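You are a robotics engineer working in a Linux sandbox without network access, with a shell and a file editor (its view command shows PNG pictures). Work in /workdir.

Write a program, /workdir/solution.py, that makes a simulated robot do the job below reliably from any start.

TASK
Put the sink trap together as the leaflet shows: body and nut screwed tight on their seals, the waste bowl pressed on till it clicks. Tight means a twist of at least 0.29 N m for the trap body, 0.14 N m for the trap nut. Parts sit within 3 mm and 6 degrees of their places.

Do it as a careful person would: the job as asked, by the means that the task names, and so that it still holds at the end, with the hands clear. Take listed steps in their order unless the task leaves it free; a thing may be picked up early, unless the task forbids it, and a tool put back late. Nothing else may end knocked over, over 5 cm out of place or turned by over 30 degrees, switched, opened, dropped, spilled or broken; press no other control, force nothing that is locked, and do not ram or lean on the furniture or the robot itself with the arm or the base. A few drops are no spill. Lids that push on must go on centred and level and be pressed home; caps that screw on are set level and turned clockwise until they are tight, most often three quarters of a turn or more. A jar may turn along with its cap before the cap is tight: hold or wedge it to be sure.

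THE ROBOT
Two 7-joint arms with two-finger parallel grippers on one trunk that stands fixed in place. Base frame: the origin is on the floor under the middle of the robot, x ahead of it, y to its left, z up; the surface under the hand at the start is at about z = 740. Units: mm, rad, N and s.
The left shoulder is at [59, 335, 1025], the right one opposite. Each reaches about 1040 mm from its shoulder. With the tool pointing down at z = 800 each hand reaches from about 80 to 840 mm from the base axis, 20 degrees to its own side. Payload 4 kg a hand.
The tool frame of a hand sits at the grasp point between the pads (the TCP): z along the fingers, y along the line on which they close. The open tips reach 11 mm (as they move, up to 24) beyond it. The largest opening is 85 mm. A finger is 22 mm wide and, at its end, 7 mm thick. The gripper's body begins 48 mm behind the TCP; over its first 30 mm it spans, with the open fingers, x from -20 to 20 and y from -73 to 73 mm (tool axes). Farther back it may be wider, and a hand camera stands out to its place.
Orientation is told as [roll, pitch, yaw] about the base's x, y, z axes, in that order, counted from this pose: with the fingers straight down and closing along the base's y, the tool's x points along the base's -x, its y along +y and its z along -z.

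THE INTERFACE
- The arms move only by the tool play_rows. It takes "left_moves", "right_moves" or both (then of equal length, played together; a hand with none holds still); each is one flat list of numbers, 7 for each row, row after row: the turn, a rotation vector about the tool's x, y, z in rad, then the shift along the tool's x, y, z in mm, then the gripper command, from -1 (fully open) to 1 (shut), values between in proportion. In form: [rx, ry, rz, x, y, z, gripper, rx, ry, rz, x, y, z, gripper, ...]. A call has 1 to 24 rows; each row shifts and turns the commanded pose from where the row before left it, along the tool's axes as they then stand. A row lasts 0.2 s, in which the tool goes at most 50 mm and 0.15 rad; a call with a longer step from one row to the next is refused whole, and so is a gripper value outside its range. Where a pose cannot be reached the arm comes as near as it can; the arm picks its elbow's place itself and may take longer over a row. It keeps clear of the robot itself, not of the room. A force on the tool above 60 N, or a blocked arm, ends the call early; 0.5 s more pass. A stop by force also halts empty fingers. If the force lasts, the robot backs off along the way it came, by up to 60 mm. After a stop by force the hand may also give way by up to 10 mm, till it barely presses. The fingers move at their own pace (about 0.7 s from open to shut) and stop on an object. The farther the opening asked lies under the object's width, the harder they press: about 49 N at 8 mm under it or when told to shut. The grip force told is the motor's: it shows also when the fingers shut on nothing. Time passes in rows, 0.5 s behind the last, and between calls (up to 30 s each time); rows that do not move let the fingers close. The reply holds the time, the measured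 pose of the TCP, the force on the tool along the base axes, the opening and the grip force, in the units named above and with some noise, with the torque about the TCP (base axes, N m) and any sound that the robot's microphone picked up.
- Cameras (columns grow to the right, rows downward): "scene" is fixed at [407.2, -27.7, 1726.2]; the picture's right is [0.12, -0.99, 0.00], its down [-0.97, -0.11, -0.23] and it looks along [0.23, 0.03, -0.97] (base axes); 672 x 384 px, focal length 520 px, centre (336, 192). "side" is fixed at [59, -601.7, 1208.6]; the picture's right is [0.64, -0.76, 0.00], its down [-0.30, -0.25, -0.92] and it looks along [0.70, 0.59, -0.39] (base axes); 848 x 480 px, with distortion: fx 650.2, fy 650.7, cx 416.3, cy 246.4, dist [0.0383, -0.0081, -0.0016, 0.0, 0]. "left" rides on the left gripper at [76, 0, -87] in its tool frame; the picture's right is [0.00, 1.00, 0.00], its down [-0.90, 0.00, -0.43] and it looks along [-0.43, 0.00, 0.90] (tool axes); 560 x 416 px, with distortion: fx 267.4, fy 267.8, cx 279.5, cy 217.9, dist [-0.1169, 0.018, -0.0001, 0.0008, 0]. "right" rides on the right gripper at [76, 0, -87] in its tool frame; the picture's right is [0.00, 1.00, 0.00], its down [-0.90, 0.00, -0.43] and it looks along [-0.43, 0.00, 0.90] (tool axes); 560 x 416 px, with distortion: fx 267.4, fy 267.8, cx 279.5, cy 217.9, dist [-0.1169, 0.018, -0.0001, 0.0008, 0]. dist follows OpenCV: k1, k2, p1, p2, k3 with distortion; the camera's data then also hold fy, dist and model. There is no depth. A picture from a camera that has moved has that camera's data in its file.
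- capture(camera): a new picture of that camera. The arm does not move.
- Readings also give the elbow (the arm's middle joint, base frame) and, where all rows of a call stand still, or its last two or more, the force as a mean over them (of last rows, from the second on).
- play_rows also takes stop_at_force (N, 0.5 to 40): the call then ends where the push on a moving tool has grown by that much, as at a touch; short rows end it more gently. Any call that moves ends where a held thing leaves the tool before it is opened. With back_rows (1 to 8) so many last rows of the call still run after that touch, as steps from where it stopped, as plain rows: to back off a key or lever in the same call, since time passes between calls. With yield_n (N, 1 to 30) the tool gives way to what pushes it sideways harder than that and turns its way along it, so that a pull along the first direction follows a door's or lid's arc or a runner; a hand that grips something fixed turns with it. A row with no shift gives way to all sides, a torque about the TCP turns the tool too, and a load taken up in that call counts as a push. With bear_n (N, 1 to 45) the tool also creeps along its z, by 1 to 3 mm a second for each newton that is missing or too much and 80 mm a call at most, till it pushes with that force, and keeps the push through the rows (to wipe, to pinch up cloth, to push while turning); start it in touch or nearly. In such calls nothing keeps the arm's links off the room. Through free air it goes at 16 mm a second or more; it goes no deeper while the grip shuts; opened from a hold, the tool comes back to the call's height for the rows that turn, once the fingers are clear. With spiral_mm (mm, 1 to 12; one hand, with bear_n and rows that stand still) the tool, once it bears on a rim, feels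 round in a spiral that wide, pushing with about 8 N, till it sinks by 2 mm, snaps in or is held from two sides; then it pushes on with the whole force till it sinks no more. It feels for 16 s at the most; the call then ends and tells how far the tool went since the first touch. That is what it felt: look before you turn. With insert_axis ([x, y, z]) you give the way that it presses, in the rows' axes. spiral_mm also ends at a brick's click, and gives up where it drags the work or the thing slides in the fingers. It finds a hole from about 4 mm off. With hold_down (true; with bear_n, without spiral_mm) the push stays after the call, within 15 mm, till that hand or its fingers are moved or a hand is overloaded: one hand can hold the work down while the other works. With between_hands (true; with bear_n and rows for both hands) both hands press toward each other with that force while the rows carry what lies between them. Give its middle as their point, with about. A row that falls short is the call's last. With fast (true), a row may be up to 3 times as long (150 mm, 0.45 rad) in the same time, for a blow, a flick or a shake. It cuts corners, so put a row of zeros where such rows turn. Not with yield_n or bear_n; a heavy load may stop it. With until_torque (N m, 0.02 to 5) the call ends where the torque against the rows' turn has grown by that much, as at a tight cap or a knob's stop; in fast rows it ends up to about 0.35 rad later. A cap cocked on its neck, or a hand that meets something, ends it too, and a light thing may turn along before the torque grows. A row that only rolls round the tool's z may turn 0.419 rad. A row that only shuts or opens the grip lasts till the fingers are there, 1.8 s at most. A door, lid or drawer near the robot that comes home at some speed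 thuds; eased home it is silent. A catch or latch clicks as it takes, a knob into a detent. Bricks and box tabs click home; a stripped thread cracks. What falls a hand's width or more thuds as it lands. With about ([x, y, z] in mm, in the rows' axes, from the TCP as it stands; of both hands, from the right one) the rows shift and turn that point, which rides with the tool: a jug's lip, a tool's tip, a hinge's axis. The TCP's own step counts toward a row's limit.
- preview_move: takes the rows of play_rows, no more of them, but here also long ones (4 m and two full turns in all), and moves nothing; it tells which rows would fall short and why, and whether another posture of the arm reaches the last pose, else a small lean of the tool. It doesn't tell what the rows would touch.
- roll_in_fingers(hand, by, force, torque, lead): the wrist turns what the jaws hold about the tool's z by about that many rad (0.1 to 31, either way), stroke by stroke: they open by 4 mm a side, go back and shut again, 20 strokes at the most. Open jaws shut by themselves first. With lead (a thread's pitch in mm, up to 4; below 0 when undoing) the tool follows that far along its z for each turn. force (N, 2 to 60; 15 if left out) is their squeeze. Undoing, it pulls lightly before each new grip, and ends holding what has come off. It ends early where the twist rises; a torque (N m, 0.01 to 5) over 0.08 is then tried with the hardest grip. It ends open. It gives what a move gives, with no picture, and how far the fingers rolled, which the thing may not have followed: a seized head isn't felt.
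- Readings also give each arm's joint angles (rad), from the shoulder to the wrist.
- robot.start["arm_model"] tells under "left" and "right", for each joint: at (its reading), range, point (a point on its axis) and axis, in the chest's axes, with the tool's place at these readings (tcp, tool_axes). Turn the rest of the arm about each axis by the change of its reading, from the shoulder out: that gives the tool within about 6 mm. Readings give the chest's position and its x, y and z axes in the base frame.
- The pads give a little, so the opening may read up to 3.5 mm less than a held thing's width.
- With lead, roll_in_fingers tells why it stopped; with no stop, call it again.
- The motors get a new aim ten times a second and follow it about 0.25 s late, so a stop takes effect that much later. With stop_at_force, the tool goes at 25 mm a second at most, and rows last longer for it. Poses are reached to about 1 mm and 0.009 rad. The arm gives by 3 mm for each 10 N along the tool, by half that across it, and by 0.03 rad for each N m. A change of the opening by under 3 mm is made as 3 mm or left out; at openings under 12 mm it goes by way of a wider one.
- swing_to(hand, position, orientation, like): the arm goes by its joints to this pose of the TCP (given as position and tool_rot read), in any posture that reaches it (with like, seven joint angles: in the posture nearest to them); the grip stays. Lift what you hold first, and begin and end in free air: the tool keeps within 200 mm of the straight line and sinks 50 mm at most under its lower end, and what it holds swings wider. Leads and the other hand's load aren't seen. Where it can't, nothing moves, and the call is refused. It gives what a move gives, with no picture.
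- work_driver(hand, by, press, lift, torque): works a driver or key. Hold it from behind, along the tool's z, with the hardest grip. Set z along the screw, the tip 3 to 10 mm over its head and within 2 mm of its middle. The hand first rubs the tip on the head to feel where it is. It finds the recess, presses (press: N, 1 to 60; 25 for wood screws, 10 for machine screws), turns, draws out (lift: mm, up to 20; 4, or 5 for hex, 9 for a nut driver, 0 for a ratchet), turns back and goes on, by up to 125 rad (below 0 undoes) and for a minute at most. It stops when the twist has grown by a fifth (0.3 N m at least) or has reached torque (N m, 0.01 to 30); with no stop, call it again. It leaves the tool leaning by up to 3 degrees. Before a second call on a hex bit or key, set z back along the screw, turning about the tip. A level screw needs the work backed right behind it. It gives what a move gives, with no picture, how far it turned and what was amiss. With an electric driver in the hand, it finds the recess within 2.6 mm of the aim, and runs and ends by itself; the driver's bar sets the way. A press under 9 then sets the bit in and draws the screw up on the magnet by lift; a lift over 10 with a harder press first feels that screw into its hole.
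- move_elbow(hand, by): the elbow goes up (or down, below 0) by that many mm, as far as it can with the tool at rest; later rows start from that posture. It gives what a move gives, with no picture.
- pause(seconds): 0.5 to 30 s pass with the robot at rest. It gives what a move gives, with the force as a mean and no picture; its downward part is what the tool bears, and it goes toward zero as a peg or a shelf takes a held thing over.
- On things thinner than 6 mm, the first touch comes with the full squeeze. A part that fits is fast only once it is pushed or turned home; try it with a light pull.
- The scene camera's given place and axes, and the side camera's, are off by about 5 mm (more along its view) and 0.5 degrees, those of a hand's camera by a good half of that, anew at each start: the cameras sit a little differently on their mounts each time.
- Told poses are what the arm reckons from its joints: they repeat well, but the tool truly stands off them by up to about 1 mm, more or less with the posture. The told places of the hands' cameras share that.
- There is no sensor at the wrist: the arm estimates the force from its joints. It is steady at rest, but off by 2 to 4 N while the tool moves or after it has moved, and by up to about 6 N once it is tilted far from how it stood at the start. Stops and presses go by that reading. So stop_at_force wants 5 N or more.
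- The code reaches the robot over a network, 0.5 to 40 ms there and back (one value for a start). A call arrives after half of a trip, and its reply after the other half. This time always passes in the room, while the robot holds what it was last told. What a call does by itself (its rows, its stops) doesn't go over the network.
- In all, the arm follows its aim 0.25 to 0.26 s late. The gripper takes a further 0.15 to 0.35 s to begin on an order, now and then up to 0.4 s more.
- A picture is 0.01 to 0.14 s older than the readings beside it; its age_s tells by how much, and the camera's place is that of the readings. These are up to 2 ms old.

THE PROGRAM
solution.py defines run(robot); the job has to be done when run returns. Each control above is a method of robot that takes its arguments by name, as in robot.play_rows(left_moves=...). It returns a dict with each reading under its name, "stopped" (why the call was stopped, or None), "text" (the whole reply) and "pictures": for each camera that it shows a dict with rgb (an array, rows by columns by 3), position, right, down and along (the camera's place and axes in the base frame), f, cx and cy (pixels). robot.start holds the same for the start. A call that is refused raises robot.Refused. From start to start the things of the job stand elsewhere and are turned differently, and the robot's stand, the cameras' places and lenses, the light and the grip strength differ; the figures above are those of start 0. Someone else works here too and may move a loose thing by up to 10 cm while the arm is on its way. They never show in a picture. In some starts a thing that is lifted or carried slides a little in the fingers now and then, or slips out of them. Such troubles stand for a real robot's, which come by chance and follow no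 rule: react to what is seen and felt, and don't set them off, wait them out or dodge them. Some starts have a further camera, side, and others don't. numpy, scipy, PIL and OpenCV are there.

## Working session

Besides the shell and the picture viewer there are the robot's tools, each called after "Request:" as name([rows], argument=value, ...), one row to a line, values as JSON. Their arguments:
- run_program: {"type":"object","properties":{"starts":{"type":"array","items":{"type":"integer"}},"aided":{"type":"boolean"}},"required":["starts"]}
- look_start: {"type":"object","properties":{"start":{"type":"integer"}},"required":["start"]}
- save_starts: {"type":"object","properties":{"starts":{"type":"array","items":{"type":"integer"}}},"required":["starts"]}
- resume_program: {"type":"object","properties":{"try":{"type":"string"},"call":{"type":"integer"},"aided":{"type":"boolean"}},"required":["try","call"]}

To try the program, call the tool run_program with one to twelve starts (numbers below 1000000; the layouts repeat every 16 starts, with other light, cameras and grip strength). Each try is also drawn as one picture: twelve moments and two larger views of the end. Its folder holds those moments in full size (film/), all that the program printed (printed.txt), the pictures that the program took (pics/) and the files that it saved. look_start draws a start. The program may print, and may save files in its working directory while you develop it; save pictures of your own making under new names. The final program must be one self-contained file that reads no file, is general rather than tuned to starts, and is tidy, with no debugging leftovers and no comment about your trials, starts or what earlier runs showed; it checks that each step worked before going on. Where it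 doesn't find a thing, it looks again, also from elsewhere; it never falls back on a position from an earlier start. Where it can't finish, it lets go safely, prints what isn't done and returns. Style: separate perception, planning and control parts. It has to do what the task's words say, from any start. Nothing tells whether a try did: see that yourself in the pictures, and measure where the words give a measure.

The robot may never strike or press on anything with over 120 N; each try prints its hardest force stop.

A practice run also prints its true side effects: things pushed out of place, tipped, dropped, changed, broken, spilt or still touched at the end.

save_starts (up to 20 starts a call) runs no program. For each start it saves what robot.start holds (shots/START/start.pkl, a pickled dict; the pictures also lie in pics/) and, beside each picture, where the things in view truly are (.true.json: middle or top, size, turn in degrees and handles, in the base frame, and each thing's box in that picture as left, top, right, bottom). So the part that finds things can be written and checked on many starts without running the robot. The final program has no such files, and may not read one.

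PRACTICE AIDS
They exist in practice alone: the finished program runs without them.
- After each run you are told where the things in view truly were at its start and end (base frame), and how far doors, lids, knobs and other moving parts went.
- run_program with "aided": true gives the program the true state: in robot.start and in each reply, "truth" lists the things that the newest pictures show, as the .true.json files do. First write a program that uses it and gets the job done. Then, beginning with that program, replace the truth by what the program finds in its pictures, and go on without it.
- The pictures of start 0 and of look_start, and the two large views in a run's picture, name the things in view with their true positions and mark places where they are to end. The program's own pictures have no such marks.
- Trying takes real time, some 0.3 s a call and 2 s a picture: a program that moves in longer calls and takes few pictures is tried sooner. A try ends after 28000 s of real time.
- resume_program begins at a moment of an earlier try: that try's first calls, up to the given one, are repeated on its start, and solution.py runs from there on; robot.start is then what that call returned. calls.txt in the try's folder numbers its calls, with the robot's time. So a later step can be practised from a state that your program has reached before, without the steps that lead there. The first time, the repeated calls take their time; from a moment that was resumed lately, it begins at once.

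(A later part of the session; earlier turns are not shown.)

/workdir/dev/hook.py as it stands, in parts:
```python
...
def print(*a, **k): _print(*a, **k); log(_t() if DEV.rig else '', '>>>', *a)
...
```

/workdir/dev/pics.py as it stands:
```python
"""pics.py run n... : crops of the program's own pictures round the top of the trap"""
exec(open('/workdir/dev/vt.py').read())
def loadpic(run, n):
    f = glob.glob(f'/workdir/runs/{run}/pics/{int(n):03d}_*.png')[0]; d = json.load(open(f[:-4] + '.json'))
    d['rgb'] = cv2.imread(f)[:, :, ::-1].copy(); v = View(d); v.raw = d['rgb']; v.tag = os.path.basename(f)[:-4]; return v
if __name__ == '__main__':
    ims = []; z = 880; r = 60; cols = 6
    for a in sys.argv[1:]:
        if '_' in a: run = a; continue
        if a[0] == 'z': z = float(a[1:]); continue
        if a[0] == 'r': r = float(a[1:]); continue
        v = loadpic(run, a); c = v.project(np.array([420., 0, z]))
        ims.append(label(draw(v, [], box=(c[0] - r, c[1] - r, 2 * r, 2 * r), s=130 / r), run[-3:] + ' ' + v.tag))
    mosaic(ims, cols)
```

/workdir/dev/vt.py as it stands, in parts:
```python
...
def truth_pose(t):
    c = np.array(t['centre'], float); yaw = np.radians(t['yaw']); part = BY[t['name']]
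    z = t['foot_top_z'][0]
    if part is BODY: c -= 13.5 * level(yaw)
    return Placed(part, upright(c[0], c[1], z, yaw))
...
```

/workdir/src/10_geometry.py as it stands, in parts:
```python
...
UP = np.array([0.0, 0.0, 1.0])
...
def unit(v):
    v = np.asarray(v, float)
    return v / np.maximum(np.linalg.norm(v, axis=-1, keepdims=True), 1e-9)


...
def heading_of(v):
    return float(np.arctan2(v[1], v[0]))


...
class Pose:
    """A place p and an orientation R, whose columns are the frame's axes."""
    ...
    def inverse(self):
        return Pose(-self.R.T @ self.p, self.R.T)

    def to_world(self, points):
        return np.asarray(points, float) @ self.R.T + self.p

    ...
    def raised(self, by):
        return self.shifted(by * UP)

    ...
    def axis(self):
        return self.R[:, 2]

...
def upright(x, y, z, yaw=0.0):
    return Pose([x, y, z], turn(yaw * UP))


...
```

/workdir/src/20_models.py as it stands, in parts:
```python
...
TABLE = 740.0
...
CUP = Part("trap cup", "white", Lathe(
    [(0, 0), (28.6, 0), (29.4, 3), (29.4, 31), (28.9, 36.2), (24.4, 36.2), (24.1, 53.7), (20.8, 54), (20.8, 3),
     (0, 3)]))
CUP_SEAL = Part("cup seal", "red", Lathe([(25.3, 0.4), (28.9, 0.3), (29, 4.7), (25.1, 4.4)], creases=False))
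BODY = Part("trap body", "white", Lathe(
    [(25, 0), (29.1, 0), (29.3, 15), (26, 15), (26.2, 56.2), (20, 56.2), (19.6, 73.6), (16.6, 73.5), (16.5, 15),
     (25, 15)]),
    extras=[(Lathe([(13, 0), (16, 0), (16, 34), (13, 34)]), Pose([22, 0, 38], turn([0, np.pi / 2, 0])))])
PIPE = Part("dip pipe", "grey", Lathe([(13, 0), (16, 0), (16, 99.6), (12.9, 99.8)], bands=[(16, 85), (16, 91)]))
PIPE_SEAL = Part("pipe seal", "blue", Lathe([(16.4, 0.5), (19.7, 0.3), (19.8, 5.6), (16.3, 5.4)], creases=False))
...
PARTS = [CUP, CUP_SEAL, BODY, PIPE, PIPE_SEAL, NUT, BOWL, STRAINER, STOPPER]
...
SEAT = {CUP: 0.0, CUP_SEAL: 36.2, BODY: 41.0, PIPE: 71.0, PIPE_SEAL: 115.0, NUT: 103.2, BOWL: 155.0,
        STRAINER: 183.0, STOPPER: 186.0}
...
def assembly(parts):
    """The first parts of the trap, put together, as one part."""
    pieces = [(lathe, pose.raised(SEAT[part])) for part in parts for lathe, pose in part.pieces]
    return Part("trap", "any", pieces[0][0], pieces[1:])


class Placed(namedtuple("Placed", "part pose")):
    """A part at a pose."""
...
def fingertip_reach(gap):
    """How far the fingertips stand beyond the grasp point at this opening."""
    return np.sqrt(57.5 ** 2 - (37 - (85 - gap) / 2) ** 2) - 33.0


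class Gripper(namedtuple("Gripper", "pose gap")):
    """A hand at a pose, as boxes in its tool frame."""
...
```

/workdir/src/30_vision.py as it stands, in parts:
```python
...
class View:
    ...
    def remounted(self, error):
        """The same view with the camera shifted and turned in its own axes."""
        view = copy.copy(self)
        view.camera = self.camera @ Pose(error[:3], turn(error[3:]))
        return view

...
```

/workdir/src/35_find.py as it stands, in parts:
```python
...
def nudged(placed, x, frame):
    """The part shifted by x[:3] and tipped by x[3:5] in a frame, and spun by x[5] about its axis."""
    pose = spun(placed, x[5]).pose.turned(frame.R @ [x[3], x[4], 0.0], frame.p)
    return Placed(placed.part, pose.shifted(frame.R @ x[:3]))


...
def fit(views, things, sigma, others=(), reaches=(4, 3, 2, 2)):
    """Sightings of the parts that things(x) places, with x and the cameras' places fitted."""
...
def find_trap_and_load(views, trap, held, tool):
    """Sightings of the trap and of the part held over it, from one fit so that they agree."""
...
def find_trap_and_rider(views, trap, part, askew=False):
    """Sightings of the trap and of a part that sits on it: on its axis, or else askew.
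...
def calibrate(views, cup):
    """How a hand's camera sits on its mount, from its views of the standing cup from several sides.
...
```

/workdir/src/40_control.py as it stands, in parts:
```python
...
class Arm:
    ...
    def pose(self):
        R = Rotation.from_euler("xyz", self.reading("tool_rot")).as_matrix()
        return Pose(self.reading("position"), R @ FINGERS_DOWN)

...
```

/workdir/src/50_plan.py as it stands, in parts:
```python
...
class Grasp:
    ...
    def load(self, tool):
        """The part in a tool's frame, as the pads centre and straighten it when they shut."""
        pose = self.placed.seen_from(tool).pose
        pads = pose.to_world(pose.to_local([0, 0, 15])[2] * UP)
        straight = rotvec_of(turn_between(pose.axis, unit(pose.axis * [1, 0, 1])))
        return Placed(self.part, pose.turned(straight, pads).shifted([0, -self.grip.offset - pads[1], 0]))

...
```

```bash
cd /workdir; cat > dev/off.py <<'EOF'
"""Offline views from the pictures of a run without the dev hook."""
__name__ = 'off'; exec(open('/workdir/dev/pics.py').read())
CAM = Pose([76, 0, -87], np.column_stack([[0, 1, 0], unit([-0.9, 0, -0.43]), unit([-0.43, 0, 0.9])]))
def numbers(run, side=''): return sorted(int(os.path.basename(f).split('_')[0]) for f in glob.glob(f'/workdir/runs/{run}/pics/*_{side or "*"}.png'))
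def tool_of(run, n):
    d = json.load(open(glob.glob(f'/workdir/runs/{run}/pics/{int(n):03d}_*.json')[0]))
    return Pose(d['position'], np.column_stack([d[k] for k in ('right', 'down', 'along')])) @ CAM.inverse()
def mountings(run):
    f = f'/workdir/runs/{run}/mount.pkl'
    if os.path.exists(f): return pickle.load(open(f, 'rb'))
    out = {}
    for side in ('left', 'right'):
        N = numbers(run, side); k = next(i for i, n in enumerate(N) if abs(abs(heading_of(tool_of(run, n).R[:, 1]) % (2 * np.pi) - np.pi * 1.5) - 0.14) < 0.03 and abs(tool_of(run, n).p[2] - 832) < 4)
        V = [loadpic(run, n) for n in N[k - 3:k + 1]]
        for v, n in zip(V, N[k - 3:k + 1]): v.hands = [Gripper(tool_of(run, n), 85)]
        out[side], s = calibrate(V, Placed(CUP, upright(*tool_of(run, N[k - 2]).p[:2], TABLE)))
    pickle.dump(out, open(f, 'wb')); return out
def pair(run, n, gap, slack=(0.1, 1.0)):
    M = mountings(run); V = [loadpic(run, n), loadpic(run, n + 1)]; hands = [Gripper(tool_of(run, n), gap), Gripper(tool_of(run, n + 1), 85)]; out = []
    for v, s in zip(V, slack):
        v.hands = hands; v.slack = s; out.append(v.remounted(M[v.tag.split('_')[1]]))
    return out
EOF
cat > dev/f1.py <<'EOF'
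exec(open('/workdir/dev/off.py').read())
low = assembly((CUP, CUP_SEAL, BODY)); whole = assembly((CUP, CUP_SEAL, BODY, PIPE))
for s in range(100, 112):
    run = f'055_start{s}'; L = numbers(run, 'left'); R = set(numbers(run, 'right'))
    ns = [n for n in L if n + 1 in R and abs(tool_of(run, n).p[2] - 940) < 25 and tool_of(run, n).axis[2] < -0.9 and abs(tool_of(run, n).p[0] - 420) < 12]
    ns = [n for n in ns if tool_of(run, n + 1).p[2] > 850][:8]
    print('==', run, ns); base = upright(420, 0, TABLE, -np.pi / 2); last = None
    for n in ns:
        T = tool_of(run, n); byw = T.p[1] - base.p[1] > 10 and T.p[2] < 953; held = byw and T.p[2] < 952 and (last is None or last == 'held') and not (last == 'held' and T.p[2] > lz + 6)
        V = pair(run, n, 7 if held else 18 if last == 'held' else 46); trap = Placed(whole, base)
        if held:
            h = Placed(PIPE_SEAL, upright(T.p[0], T.p[1] - 16.1, T.p[2] - fingertip_reach(7) - 1.2)); t, r = find_trap_and_load(V, trap, h, T)
        else: t, r = find_trap_and_rider(V, trap, PIPE_SEAL)
        base = upright(*t.placed.pose.p[:2], TABLE, -np.pi / 2); last = 'held' if held else 'free'; lz = T.p[2]
        lo = Placed(low, t.placed.pose); pipe = Placed(PIPE, t.placed.pose.raised(SEAT[PIPE])); foot = Pose(pipe.pose.p + 25 * UP); ring = r.placed; fr = Pose(ring.middle)
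        S = fit(V, lambda x: [nudged(lo, [*x[:3], 0, 0, 0], Pose(lo.pose.p)), nudged(pipe, [x[0] + x[3], x[1] + x[4], x[2] + x[5], x[6], x[7], 0], foot), nudged(ring, [*x[8:13], 0], fr)], [3, 3, .4, .4, .4, .5, .02, .02, 2, 2, 2, .08, .08])
        top = S[1].placed.pose.to_world(PIPE.height * UP)
        print(n, last, f'{r.score:.2f} z {ring.pose.p[2]:.1f} axis', ring.pose.axis[:2], 'ring-trap', (ring.middle - base.p)[:2], '| top-trap', (top - base.p)[:2], 'top-low', (top - S[0].placed.pose.p)[:2], 'ring-top', (S[2].placed.middle - top)[:2], S[2].placed.pose.axis[:2], f'{S[2].score:.2f}', 'tool', (T.p - base.p)[:2])
        if ring.pose.p[2] < 870: break
EOF
python3 dev/f1.py
```

```text
== 055_start100 [332, 335, 341, 359]
332 held 0.60 z 924.1 axis [0.   0.01] ring-trap [ 0.77 -1.08] | top-trap [-0.08  0.22] top-low [-0.12  0.37] ring-top [ 0.79 -1.27] [0.   0.01] 0.61 tool [ 0.05 15.13]
335 held 0.64 z 913.3 axis [0.   0.01] ring-trap [0.05 0.2 ] | top-trap [-0.19  0.35] top-low [-0.14  0.47] ring-top [ 0.16 -0.09] [ 0.   -0.01] 0.62 tool [-0.98 16.39]
341 free 0.72 z 909.3 axis [ 0.   -0.01] ring-trap [ 0.35 -0.14] | top-trap [-0.13  0.31] top-low [-0.17  0.73] ring-top [ 0.49 -0.43] [ 0.   -0.01] 0.75 tool [-1.25 15.96]
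359 free 0.73 z 854.1 axis [-0.01  0.03] ring-trap [ 0.11 -0.58] | top-trap [-0.11 -0.12] top-low [-0.15 -0.41] ring-top [ 0.24 -0.49] [-0.01  0.04] 0.73 tool [ 0.17 -1.24]
== 055_start101 [374, 382, 385, 390, 404]
374 held 0.61 z 924.7 axis [-0.    0.01] ring-trap [-0.59 -0.5 ] | top-trap [ 1.24 -0.14] top-low [ 0.43 -0.26] ring-top [-1.87 -0.33] [-0.01  0.02] 0.61 tool [-0.82 15.72]
382 held 0.63 z 915.9 axis [ 0.   -0.01] ring-trap [-0.81  0.6 ] | top-trap [ 0.2  -0.04] top-low [ 0.35 -0.17] ring-top [-1.09  0.69] [ 0.   -0.01] 0.64 tool [-0.85 16.58]
385 held 0.64 z 914.5 axis [-0.  0.] ring-trap [-0.3  -0.21] | top-trap [-0.01  0.04] top-low [ 0.21 -0.11] ring-top [-0.23 -0.3 ] [ 0. -0.] 0.65 tool [-0.37 15.9 ]
390 free 0.78 z 909.4 axis [0. 0.] ring-trap [-0.51 -0.24] | top-trap [-0.    0.16] top-low [0.07 0.14] ring-top [-0.59 -0.39] [0. 0.] 0.79 tool [-0.22 15.81]
404 free 0.73 z 854.1 axis [-0.    0.01] ring-trap [ 0.25 -0.36] | top-trap [-0.05 -0.07] top-low [ 0.07 -0.71] ring-top [ 0.21 -0.26] [-0.01  0.02] 0.72 tool [ 0.5  -1.49]
== 055_start102 [308, 313, 319, 332]
308 held 0.63 z 925.4 axis [-0.    0.01] ring-trap [-0.73 -0.19] | top-trap [-0.22  0.02] top-low [-0.5   0.03] ring-top [-0.57 -0.07] [-0.    0.01] 0.62 tool [-1.01 15.64]
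313 held 0.67 z 914.4 axis [ 0.   -0.01] ring-trap [ 0.69 -0.5 ] | top-trap [-0.41  0.08] top-low [-0.57  0.05] ring-top [ 0.93 -0.47] [ 0.   -0.01] 0.67 tool [-0.04 15.35]
319 free 0.72 z 909.3 axis [-0.   -0.01] ring-trap [-0.12 -0.05] | top-trap [-0.23 -0.07] top-low [-0.34 -0.2 ] ring-top [0.01 0.06] [ 0.   -0.01] 0.74 tool [ 0.33 15.21]
332 free 0.72 z 853.6 axis [-0.01  0.03] ring-trap [ 0.07 -0.46] | top-trap [-0.05 -0.05] top-low [-0.21 -0.39] ring-top [ 0.2  -0.39] [-0.01  0.04] 0.72 tool [ 0.39 -1.85]
== 055_start103 [328, 331, 337, 354]
328 held 0.63 z 925.3 axis [-0.01  0.01] ring-trap [0.02 0.67] | top-trap [-0.51 -0.23] top-low [-0.6  -0.42] ring-top [0.45 0.99] [-0.01  0.01] 0.63 tool [-0.44 16.71]
331 held 0.62 z 914.1 axis [ 0.   -0.01] ring-trap [-0.02 -0.75] | top-trap [-0.66  0.31] top-low [-0.7   0.22] ring-top [ 0.43 -0.92] [ 0.   -0.01] 0.62 tool [-0.61 15.21]
337 free 0.76 z 909.3 axis [0.   0.01] ring-trap [-0.04  0.13] | top-trap [-0.3  -0.12] top-low [-0.26 -0.49] ring-top [0.13 0.37] [0. 0.] 0.75 tool [-0.58 16.1 ]
354 free 0.72 z 854.1 axis [-0.01  0.04] ring-trap [ 0.   -0.57] | top-trap [-0.19 -0.13] top-low [-0.14 -0.64] ring-top [ 0.11 -0.42] [-0.01  0.05] 0.72 tool [ 0.89 -1.55]
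== 055_start104 [316, 326, 331, 348, 362, 376, 388, 404]
316 held 0.61 z 924.0 axis [-0.    0.01] ring-trap [-0.1  -0.29] | top-trap [ 0.09 -0.09] top-low [ 0.26 -0.23] ring-top [-0.21 -0.62] [-0.01  0.02] 0.63 tool [-0.46 15.88]
326 held 0.60 z 914.3 axis [-0.01 -0.03] ring-trap [0.45 0.78] | top-trap [-0.09 -0.08] top-low [ 0.08 -0.22] ring-top [0.4  0.95] [-0.01 -0.04] 0.60 tool [-0.06 16.44]
331 free 0.70 z 907.8 axis [0.  0.1] ring-trap [0.15 1.45] | top-trap [-0.04 -0.17] top-low [ 0.12 -0.55] ring-top [0.14 1.68] [0.01 0.1 ] 0.70 tool [-0.6 15.7]
348 free 0.82 z 904.4 axis [0.01 0.36] ring-trap [0.14 0.65] | top-trap [-0.03 -0.18] top-low [ 0.14 -0.77] ring-top [0.18 0.84] [0.01 0.37] 0.81 tool [-0.52  1.18]
362 free 0.80 z 904.1 axis [0.   0.35] ring-trap [0.22 0.69] | top-trap [-0.1  -0.08] top-low [ 0.05 -0.95] ring-top [0.27 0.88] [0.   0.37] 0.79 tool [1.19 2.63]
376 free 0.80 z 904.0 axis [0.   0.36] ring-trap [0.19 0.73] | top-trap [-0.08 -0.04] top-low [ 0.16 -0.88] ring-top [0.21 0.83] [0.   0.36] 0.79 tool [-0.44  5.06]
388 free 0.79 z 903.9 axis [-0.01  0.36] ring-trap [0.12 0.73] | top-trap [-0.15 -0.05] top-low [-0.07 -0.71] ring-top [0.14 0.83] [-0.01  0.36] 0.79 tool [0.23 1.29]
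404 free 0.82 z 904.1 axis [-0.02  0.35] ring-trap [0.15 0.55] | top-trap [-0.09 -0.16] top-low [ 0.1  -0.86] ring-top [0.17 0.78] [-0.02  0.36] 0.81 tool [-0.62  2.13]
== 055_start105 [315, 319, 325, 344, 358, 375, 387, 407]
315 held 0.66 z 923.9 axis [-0.01  0.02] ring-trap [ 1.61 -0.33] | top-trap [-0.2   0.13] top-low [-0.38  0.2 ] ring-top [ 1.81 -0.47] [-0.01  0.03] 0.67 tool [ 0.71 16.16]
319 held 0.68 z 916.1 axis [0.   0.01] ring-trap [-0.01 -0.12] | top-trap [-0.35  0.14] top-low [-0.45  0.18] ring-top [ 0.51 -0.31] [-0.    0.01] 0.68 tool [-0.66 15.9 ]
325 free 0.78 z 909.0 axis [-0.   -0.01] ring-trap [-0.14  0.63] | top-trap [-0.27  0.25] top-low [-0.46  0.48] ring-top [0.08 0.39] [ 0.   -0.01] 0.79 tool [ 0.02 15.74]
344 free 0.81 z 904.1 axis [0.01 0.32] ring-trap [0.13 0.23] | top-trap [-0.12 -0.01] top-low [-0.25 -0.06] ring-top [0.27 0.25] [0.01 0.32] 0.80 tool [-0.48  0.5 ]
358 free 0.81 z 903.9 axis [0.01 0.32] ring-trap [0.07 0.19] | top-trap [-0.14 -0.02] top-low [-0.3  -0.08] ring-top [0.24 0.21] [0.01 0.31] 0.79 tool [-0.48 -0.05]
375 free 0.81 z 904.0 axis [0.   0.32] ring-trap [0.13 0.19] | top-trap [-0.1  -0.02] top-low [-0.28 -0.1 ] ring-top [0.25 0.2 ] [0.   0.31] 0.82 tool [-0.96  0.71]
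387 free 0.81 z 903.9 axis [0.   0.32] ring-trap [0.09 0.28] | top-trap [-0.15  0.03] top-low [-0.29  0.04] ring-top [0.29 0.24] [-0.    0.32] 0.80 tool [-1.81 -0.04]
407 free 0.82 z 904.0 axis [-0.    0.33] ring-trap [0.12 0.16] | top-trap [-0.22 -0.14] top-low [-0.33 -0.28] ring-top [0.38 0.3 ] [-0.01  0.32] 0.81 tool [-0.57  0.41]
== 055_start106 [340, 343, 348, 362]
340 held 0.59 z 925.8 axis [-0.01  0.01] ring-trap [0.23 0.07] | top-trap [-0.24  0.17] top-low [-0.5   0.36] ring-top [ 0.47 -0.04] [-0.01  0.01] 0.60 tool [-0.39 16.1 ]
343 held 0.62 z 913.9 axis [ 0. -0.] ring-trap [ 0.55 -0.05] | top-trap [-0.31  0.33] top-low [-0.52  0.38] ring-top [ 0.71 -0.27] [-0.   -0.01] 0.62 tool [-0.37 15.98]
348 free 0.72 z 909.5 axis [ 0.   -0.01] ring-trap [0.59 0.15] | top-trap [-0.29  0.28] top-low [-0.55  0.53] ring-top [ 1.01 -0.14] [-0.   -0.01] 0.77 tool [-0.3  16.22]
362 free 0.67 z 854.2 axis [-0.01  0.03] ring-trap [ 0.01 -0.58] | top-trap [-0.07  0.02] top-low [-0.18  0.05] ring-top [ 0.18 -0.64] [-0.02  0.04] 0.67 tool [-0.47 -1.47]
== 055_start107 [337, 344, 349, 368, 384, 397, 403, 479]
337 held 0.61 z 924.9 axis [-0.    0.04] ring-trap [-0.68 -0.12] | top-trap [-0.06  0.28] top-low [-0.05  0.38] ring-top [-0.53 -0.42] [-0.01  0.07] 0.65 tool [-1.06 16.61]
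344 held 0.63 z 915.8 axis [-0.    0.02] ring-trap [-0.01 -0.41] | top-trap [-0.07  0.22] top-low [-0.08  0.31] ring-top [ 0.04 -0.6 ] [-0.01  0.02] 0.63 tool [-0.48 15.79]
349 free 0.77 z 905.1 axis [0.02 0.4 ] ring-trap [0.3  1.05] | top-trap [-0.11 -0.05] top-low [-0.1  -0.23] ring-top [0.47 1.24] [0.02 0.41] 0.78 tool [-0.33 15.15]
368 free 0.29 z 908.1 axis [0.04 0.42] ring-trap [ 0.48 -0.18] | top-trap [-0.08 -0.04] top-low [ 0.01 -0.43] ring-top [-0.71  1.79] [0.04 0.49] 0.54 tool [0.01 5.4 ]
384 free 0.47 z 906.7 axis [0.04 0.48] ring-trap [-0.73  1.37] | top-trap [-0.01 -0.09] top-low [-0.04 -0.4 ] ring-top [-0.04  2.96] [0.05 0.57] 0.76 tool [0.59 3.11]
397 free 0.00 z 902.7 axis [0.18 0.01] ring-trap [-0.3   0.28] | top-trap [-0.02 -0.06] top-low [-0.07 -0.22] ring-top [-0.29  0.32] [0.17 0.01] 0.05 tool [-0.29  2.59]
403 free 0.00 z 913.9 axis [-0.22  0.27] ring-trap [ 0.48 -0.58] | top-trap [-0.09 -0.08] top-low [ 0.03 -0.25] ring-top [ 0.88 -0.58] [-0.22  0.28] 0.07 tool [-0.02  0.58]
479 free 0.00 z 914.4 axis [-0.22  0.24] ring-trap [ 0.35 -0.33] | top-trap [-0.01  0.02] top-low [-0.01 -0.07] ring-top [ 0.71 -0.88] [-0.22  0.24] 0.06 tool [0.37 0.98]
== 055_start108 [334, 343, 348, 367]
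334 held 0.68 z 923.1 axis [-0.    0.01] ring-trap [-0.56 -1.42] | top-trap [0.02 0.29] top-low [0.07 0.42] ring-top [-0.5  -1.77] [0.   0.01] 0.68 tool [-1.14 14.82]
343 held 0.68 z 914.0 axis [0. 0.] ring-trap [-0.42 -0.09] | top-trap [-0.03  0.29] top-low [-0.    0.35] ring-top [-0.48 -0.34] [-0.   -0.01] 0.66 tool [-1.12 16.09]
348 free 0.79 z 908.5 axis [-0.   -0.05] ring-trap [ 0.23 -0.13] | top-trap [ 0.03 -0.15] top-low [ 0.09 -0.28] ring-top [0.17 0.04] [-0.   -0.05] 0.79 tool [-0.88 15.6 ]
367 free 0.76 z 853.9 axis [-0.01  0.03] ring-trap [-0.08 -0.69] | top-trap [ 0.14 -0.12] top-low [ 0.26 -0.45] ring-top [-0.29 -0.58] [-0.01  0.04] 0.76 tool [ 0.34 -1.9 ]
== 055_start109 [340, 343, 348, 365]
340 held 0.58 z 924.8 axis [-0.    0.01] ring-trap [-0.17  0.11] | top-trap [0.73 0.12] top-low [1.23 0.17] ring-top [-0.88  0.03] [-0.    0.02] 0.60 tool [-0.5  16.15]
343 held 0.59 z 915.3 axis [-0.    0.01] ring-trap [ 0.39 -0.16] | top-trap [1.18 0.35] top-low [1.28 0.45] ring-top [-0.62 -0.5 ] [-0.    0.02] 0.61 tool [ 0.28 16.12]
348 free 0.71 z 909.3 axis [ 0.01 -0.02] ring-trap [-0.02  0.97] | top-trap [0.48 0.24] top-low [0.92 0.41] ring-top [-0.44  0.77] [ 0.01 -0.02] 0.74 tool [-0.04 16.15]
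365 free 0.72 z 854.0 axis [0.01 0.02] ring-trap [ 0.59 -0.48] | top-trap [0.3  0.03] top-low [ 0.8  -0.43] ring-top [ 0.19 -0.5 ] [0.   0.04] 0.74 tool [-0.25 -0.35]
== 055_start110 [323, 326, 334, 347]
323 held 0.57 z 923.7 axis [-0. -0.] ring-trap [-2.16  0.98] | top-trap [0.15 0.25] top-low [0.17 0.35] ring-top [-2.46  0.85] [-0.   -0.02] 0.58 tool [-2.33 16.77]
326 held 0.55 z 913.4 axis [-0.02  0.03] ring-trap [ 1.59 -0.38] | top-trap [-0.01  0.15] top-low [0.02 0.17] ring-top [ 1.48 -0.52] [-0.02  0.07] 0.58 tool [ 0.46 15.94]
334 free 0.63 z 909.0 axis [ 0.01 -0.04] ring-trap [0.19 0.25] | top-trap [0.01 0.05] top-low [-0.03  0.11] ring-top [0.26 0.21] [ 0.01 -0.04] 0.63 tool [-0.44 15.08]
347 free 0.63 z 854.8 axis [-0.04  0.  ] ring-trap [ 0.05 -0.64] | top-trap [0.14 0.01] top-low [ 0.16 -0.1 ] ring-top [ 0.11 -0.67] [-0.06  0.  ] 0.63 tool [-1.13 -0.43]
== 055_start111 [292, 296, 305, 319]
292 held 0.63 z 924.8 axis [0.   0.01] ring-trap [-0.19  0.09] | top-trap [-0.02 -0.05] top-low [-0.47 -0.14] ring-top [-0.12  0.16] [0.   0.01] 0.63 tool [-0.48 16.04]
296 held 0.66 z 914.0 axis [-0. -0.] ring-trap [ 0.74 -0.7 ] | top-trap [-0.22 -0.02] top-low [-0.42 -0.03] ring-top [ 0.83 -0.61] [-0.   -0.01] 0.67 tool [-0.12 15.31]
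305 free 0.73 z 909.1 axis [ 0.   -0.01] ring-trap [-0.51  0.38] | top-trap [-0.12  0.02] top-low [-0.42  0.05] ring-top [-0.44  0.43] [ 0.   -0.01] 0.74 tool [-0.46 16.36]
319 free 0.64 z 853.8 axis [-0.01  0.03] ring-trap [-0.13 -0.2 ] | top-trap [-0.05 -0.06] top-low [-0.59 -0.23] ring-top [ 0.73 -0.58] [-0.01  0.04] 0.65 tool [-0.46 -1.04]
```

```bash
cd /workdir; sed -n '/\[25[0-9] /p;/\[26[0-1] /p' runs/049_start32/moves.txt | cut -c1-150; cat > dev/mkstate.py <<'EOF'
"""mkstate.py run call step nfitted [on] : a resume state for a run that had no dev hook (loose parts from the shots' truth)"""
import sys; A = sys.argv[1:]
exec(open('/workdir/dev/off.py').read())
run, call, step, nf = A[0], int(A[1]), A[2], int(A[3]); lay = int(run.split('start')[1]) % 16
truth = {}
for f in glob.glob(f'/workdir/shots/{lay}/pics/*.true.json'):
    d = json.load(open(f)); d = d if isinstance(d, list) else next(v for v in d.values() if isinstance(v, list))
    truth.update({t['name']: t for t in d})
loose = {p.name: (truth_pose(truth[p.name]).pose.p, truth_pose(truth[p.name]).pose.R) for p in PARTS[nf:]}
base = upright(*[float(a) for a in A[4].split(',')], TABLE, -np.pi / 2)
if 'on' in A: loose[PARTS[nf].name] = (base.p + (assembly(tuple(PARTS[:nf])).height - 2) * UP, np.eye(3))
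M = mountings(run); t = next(float(l.split()[1]) for l in open(f'/workdir/runs/{run}/calls.txt') if l.split()[0] == str(call))
pickle.dump(dict(loose=loose, mislaid={}, fitted=[p.name for p in PARTS[:nf]], base=(base.p, base.R), mount=[M['left'], M['right']], vice=None, n=call), open(f'/workdir/runs/{run}/state_{step}_{call}.pkl', 'wb'))
open(f'/workdir/runs/{run}/log.txt', 'a').write(f'[{call:3d} {t:6.1f}] ===== {step}\n'); print(t, M)
EOF
python3 dev/mkstate.py 055_start105 286 fit_pipe_seal 4 420,0 on; python3 dev/mkstate.py 055_start104 294 fit_pipe_seal 4 420,0 on; python3 dev/mkstate.py 055_start107 310 fit_pipe_seal 4 423,-4 on; awk '$1>=262 && $1<=290' runs/055_start105/calls.txt | awk '{printf "%s:%s:%s ", $1,$2,substr($4,1,4)}'
```

```text
[250  444.9] play l n19 {'stop_at_force': 10.0} [479.2, 24.9, 795.7] [0.003, 0.891, 0.459] F[0.9, -0.8, 1.6] T0.12 g80.4   j[0.014, 1.428, -0.958, 0.8
[252  445.6] play l n1  [480.3, 25.7, 796.9] [0.003, 0.891, 0.459] F[1.9, -0.4, 0.3] T0.15 g80.4   j[0.016, 1.426, -0.958, 0.85, 0.229, 1.642, 2.075]
[253  447.3] play l n6 {'stop_at_force': 7.0} [461.9, 16.5, 779.3] [0.005, 0.891, 0.459] F[2.9, 0.0, 1.4] T0.04 g80.4   j[0.01, 1.435, -0.955, 0.934, 
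[254  449.4] play l n1  [462.5, 16.5, 780.4] [-0.005, 0.887, 0.452] F[2.8, -0.8, 2.7] T0.04 g25.9   j[0.007, 1.428, -0.956, 0.942, 0.232, 1.552, 2.066
[255  450.9] play l n5  [462.2, 16.7, 800.3] [-0.003, 0.886, 0.454] F[3.1, -0.1, -0.3] T-0.15 g25.9   j[0.002, 1.398, -0.963, 0.949, 0.218, 1.569, 2.0
[256  454.9] play l n17  [411.7, 157.3, 800.1] [0.0, -0.013, 1.098] F[1.1, -2.0, 0.9] T0.16 g25.9   j[0.117, 0.639, -0.49, 2.009, 0.529, 0.621, 1.079]
[257  458.9] play l n17  [374.8, 260.4, 775.8] [0.003, -0.676, 1.566] F[0.9, 2.0, 1.6] T0.11 g25.9   j[0.658, 0.815, -0.051, 1.988, 0.681, 0.944, 0.29
[258  461.1] play l n16 {'stop_at_force': 7.0} [374.4, 260.4, 765.6] [0.0, -0.677, 1.569] F[0.8, 1.8, 1.3] T0.18 g25.9 stopped in row 9 (left hand): t
[259  462.6] play l n1  [374.5, 260.5, 765.6] [0.0, -0.677, 1.569] F[0.7, 2.0, 1.3] T0.18 g80.4   j[0.663, 0.841, -0.044, 1.986, 0.689, 0.923, 0.278]
[260  463.9] play l n4  [374.8, 243.7, 786.3] [0.0, -0.676, 1.569] F[-0.5, 3.4, 0.0] T-0.04 g80.4   j[0.677, 0.801, -0.07, 1.95, 0.648, 1.0, 0.307]
[261  465.0] play l n1  [374.8, 243.7, 786.3] [0.0, -0.676, 1.569] F[-0.7, 3.5, 0.1] T-0.05 g85.2   j[0.677, 0.801, -0.07, 1.95, 0.648, 1.0, 0.307]
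469.2 {'left': array([ 3.11, -4.01, -1.02,  0.  ,  0.  ,  0.  ]), 'right': array([-1.17,  1.12,  1.57, -0.  , -0.  ,  0.  ])}
458.6 {'left': array([-0.61,  1.93, -1.04,  0.  ,  0.  ,  0.  ]), 'right': array([ 0.33,  1.58,  0.95, -0.  ,  0.  , -0.  ])}
499.9 {'left': array([ 0.83, -0.98, -2.02,  0.  ,  0.  ,  0.  ]), 'right': array([  0.35,   0.65, -11.45,  -0.  ,   0.  ,   0.  ])}
262:438.5:play 263:442.9:play 264:442.9:capt 265:443.2:prev 266:444.6:play 267:445.7:play 268:449.8:play 269:449.9:capt 270:450.7:play 271:452.2:play 272:453.5:play 273:454.9:play 274:458.2:play 275:461.4:play 276:461.4:capt 277:461.5:capt 278:463.4:play 279:464.1:play 280:464.2:capt 281:464.2:capt 282:466.6:play 283:467.7:play 284:469.1:play 285:469.1:capt 286:469.2:capt 287:471.3:play 288:472.6:play 289:473.4:play 290:474.1:play 
```

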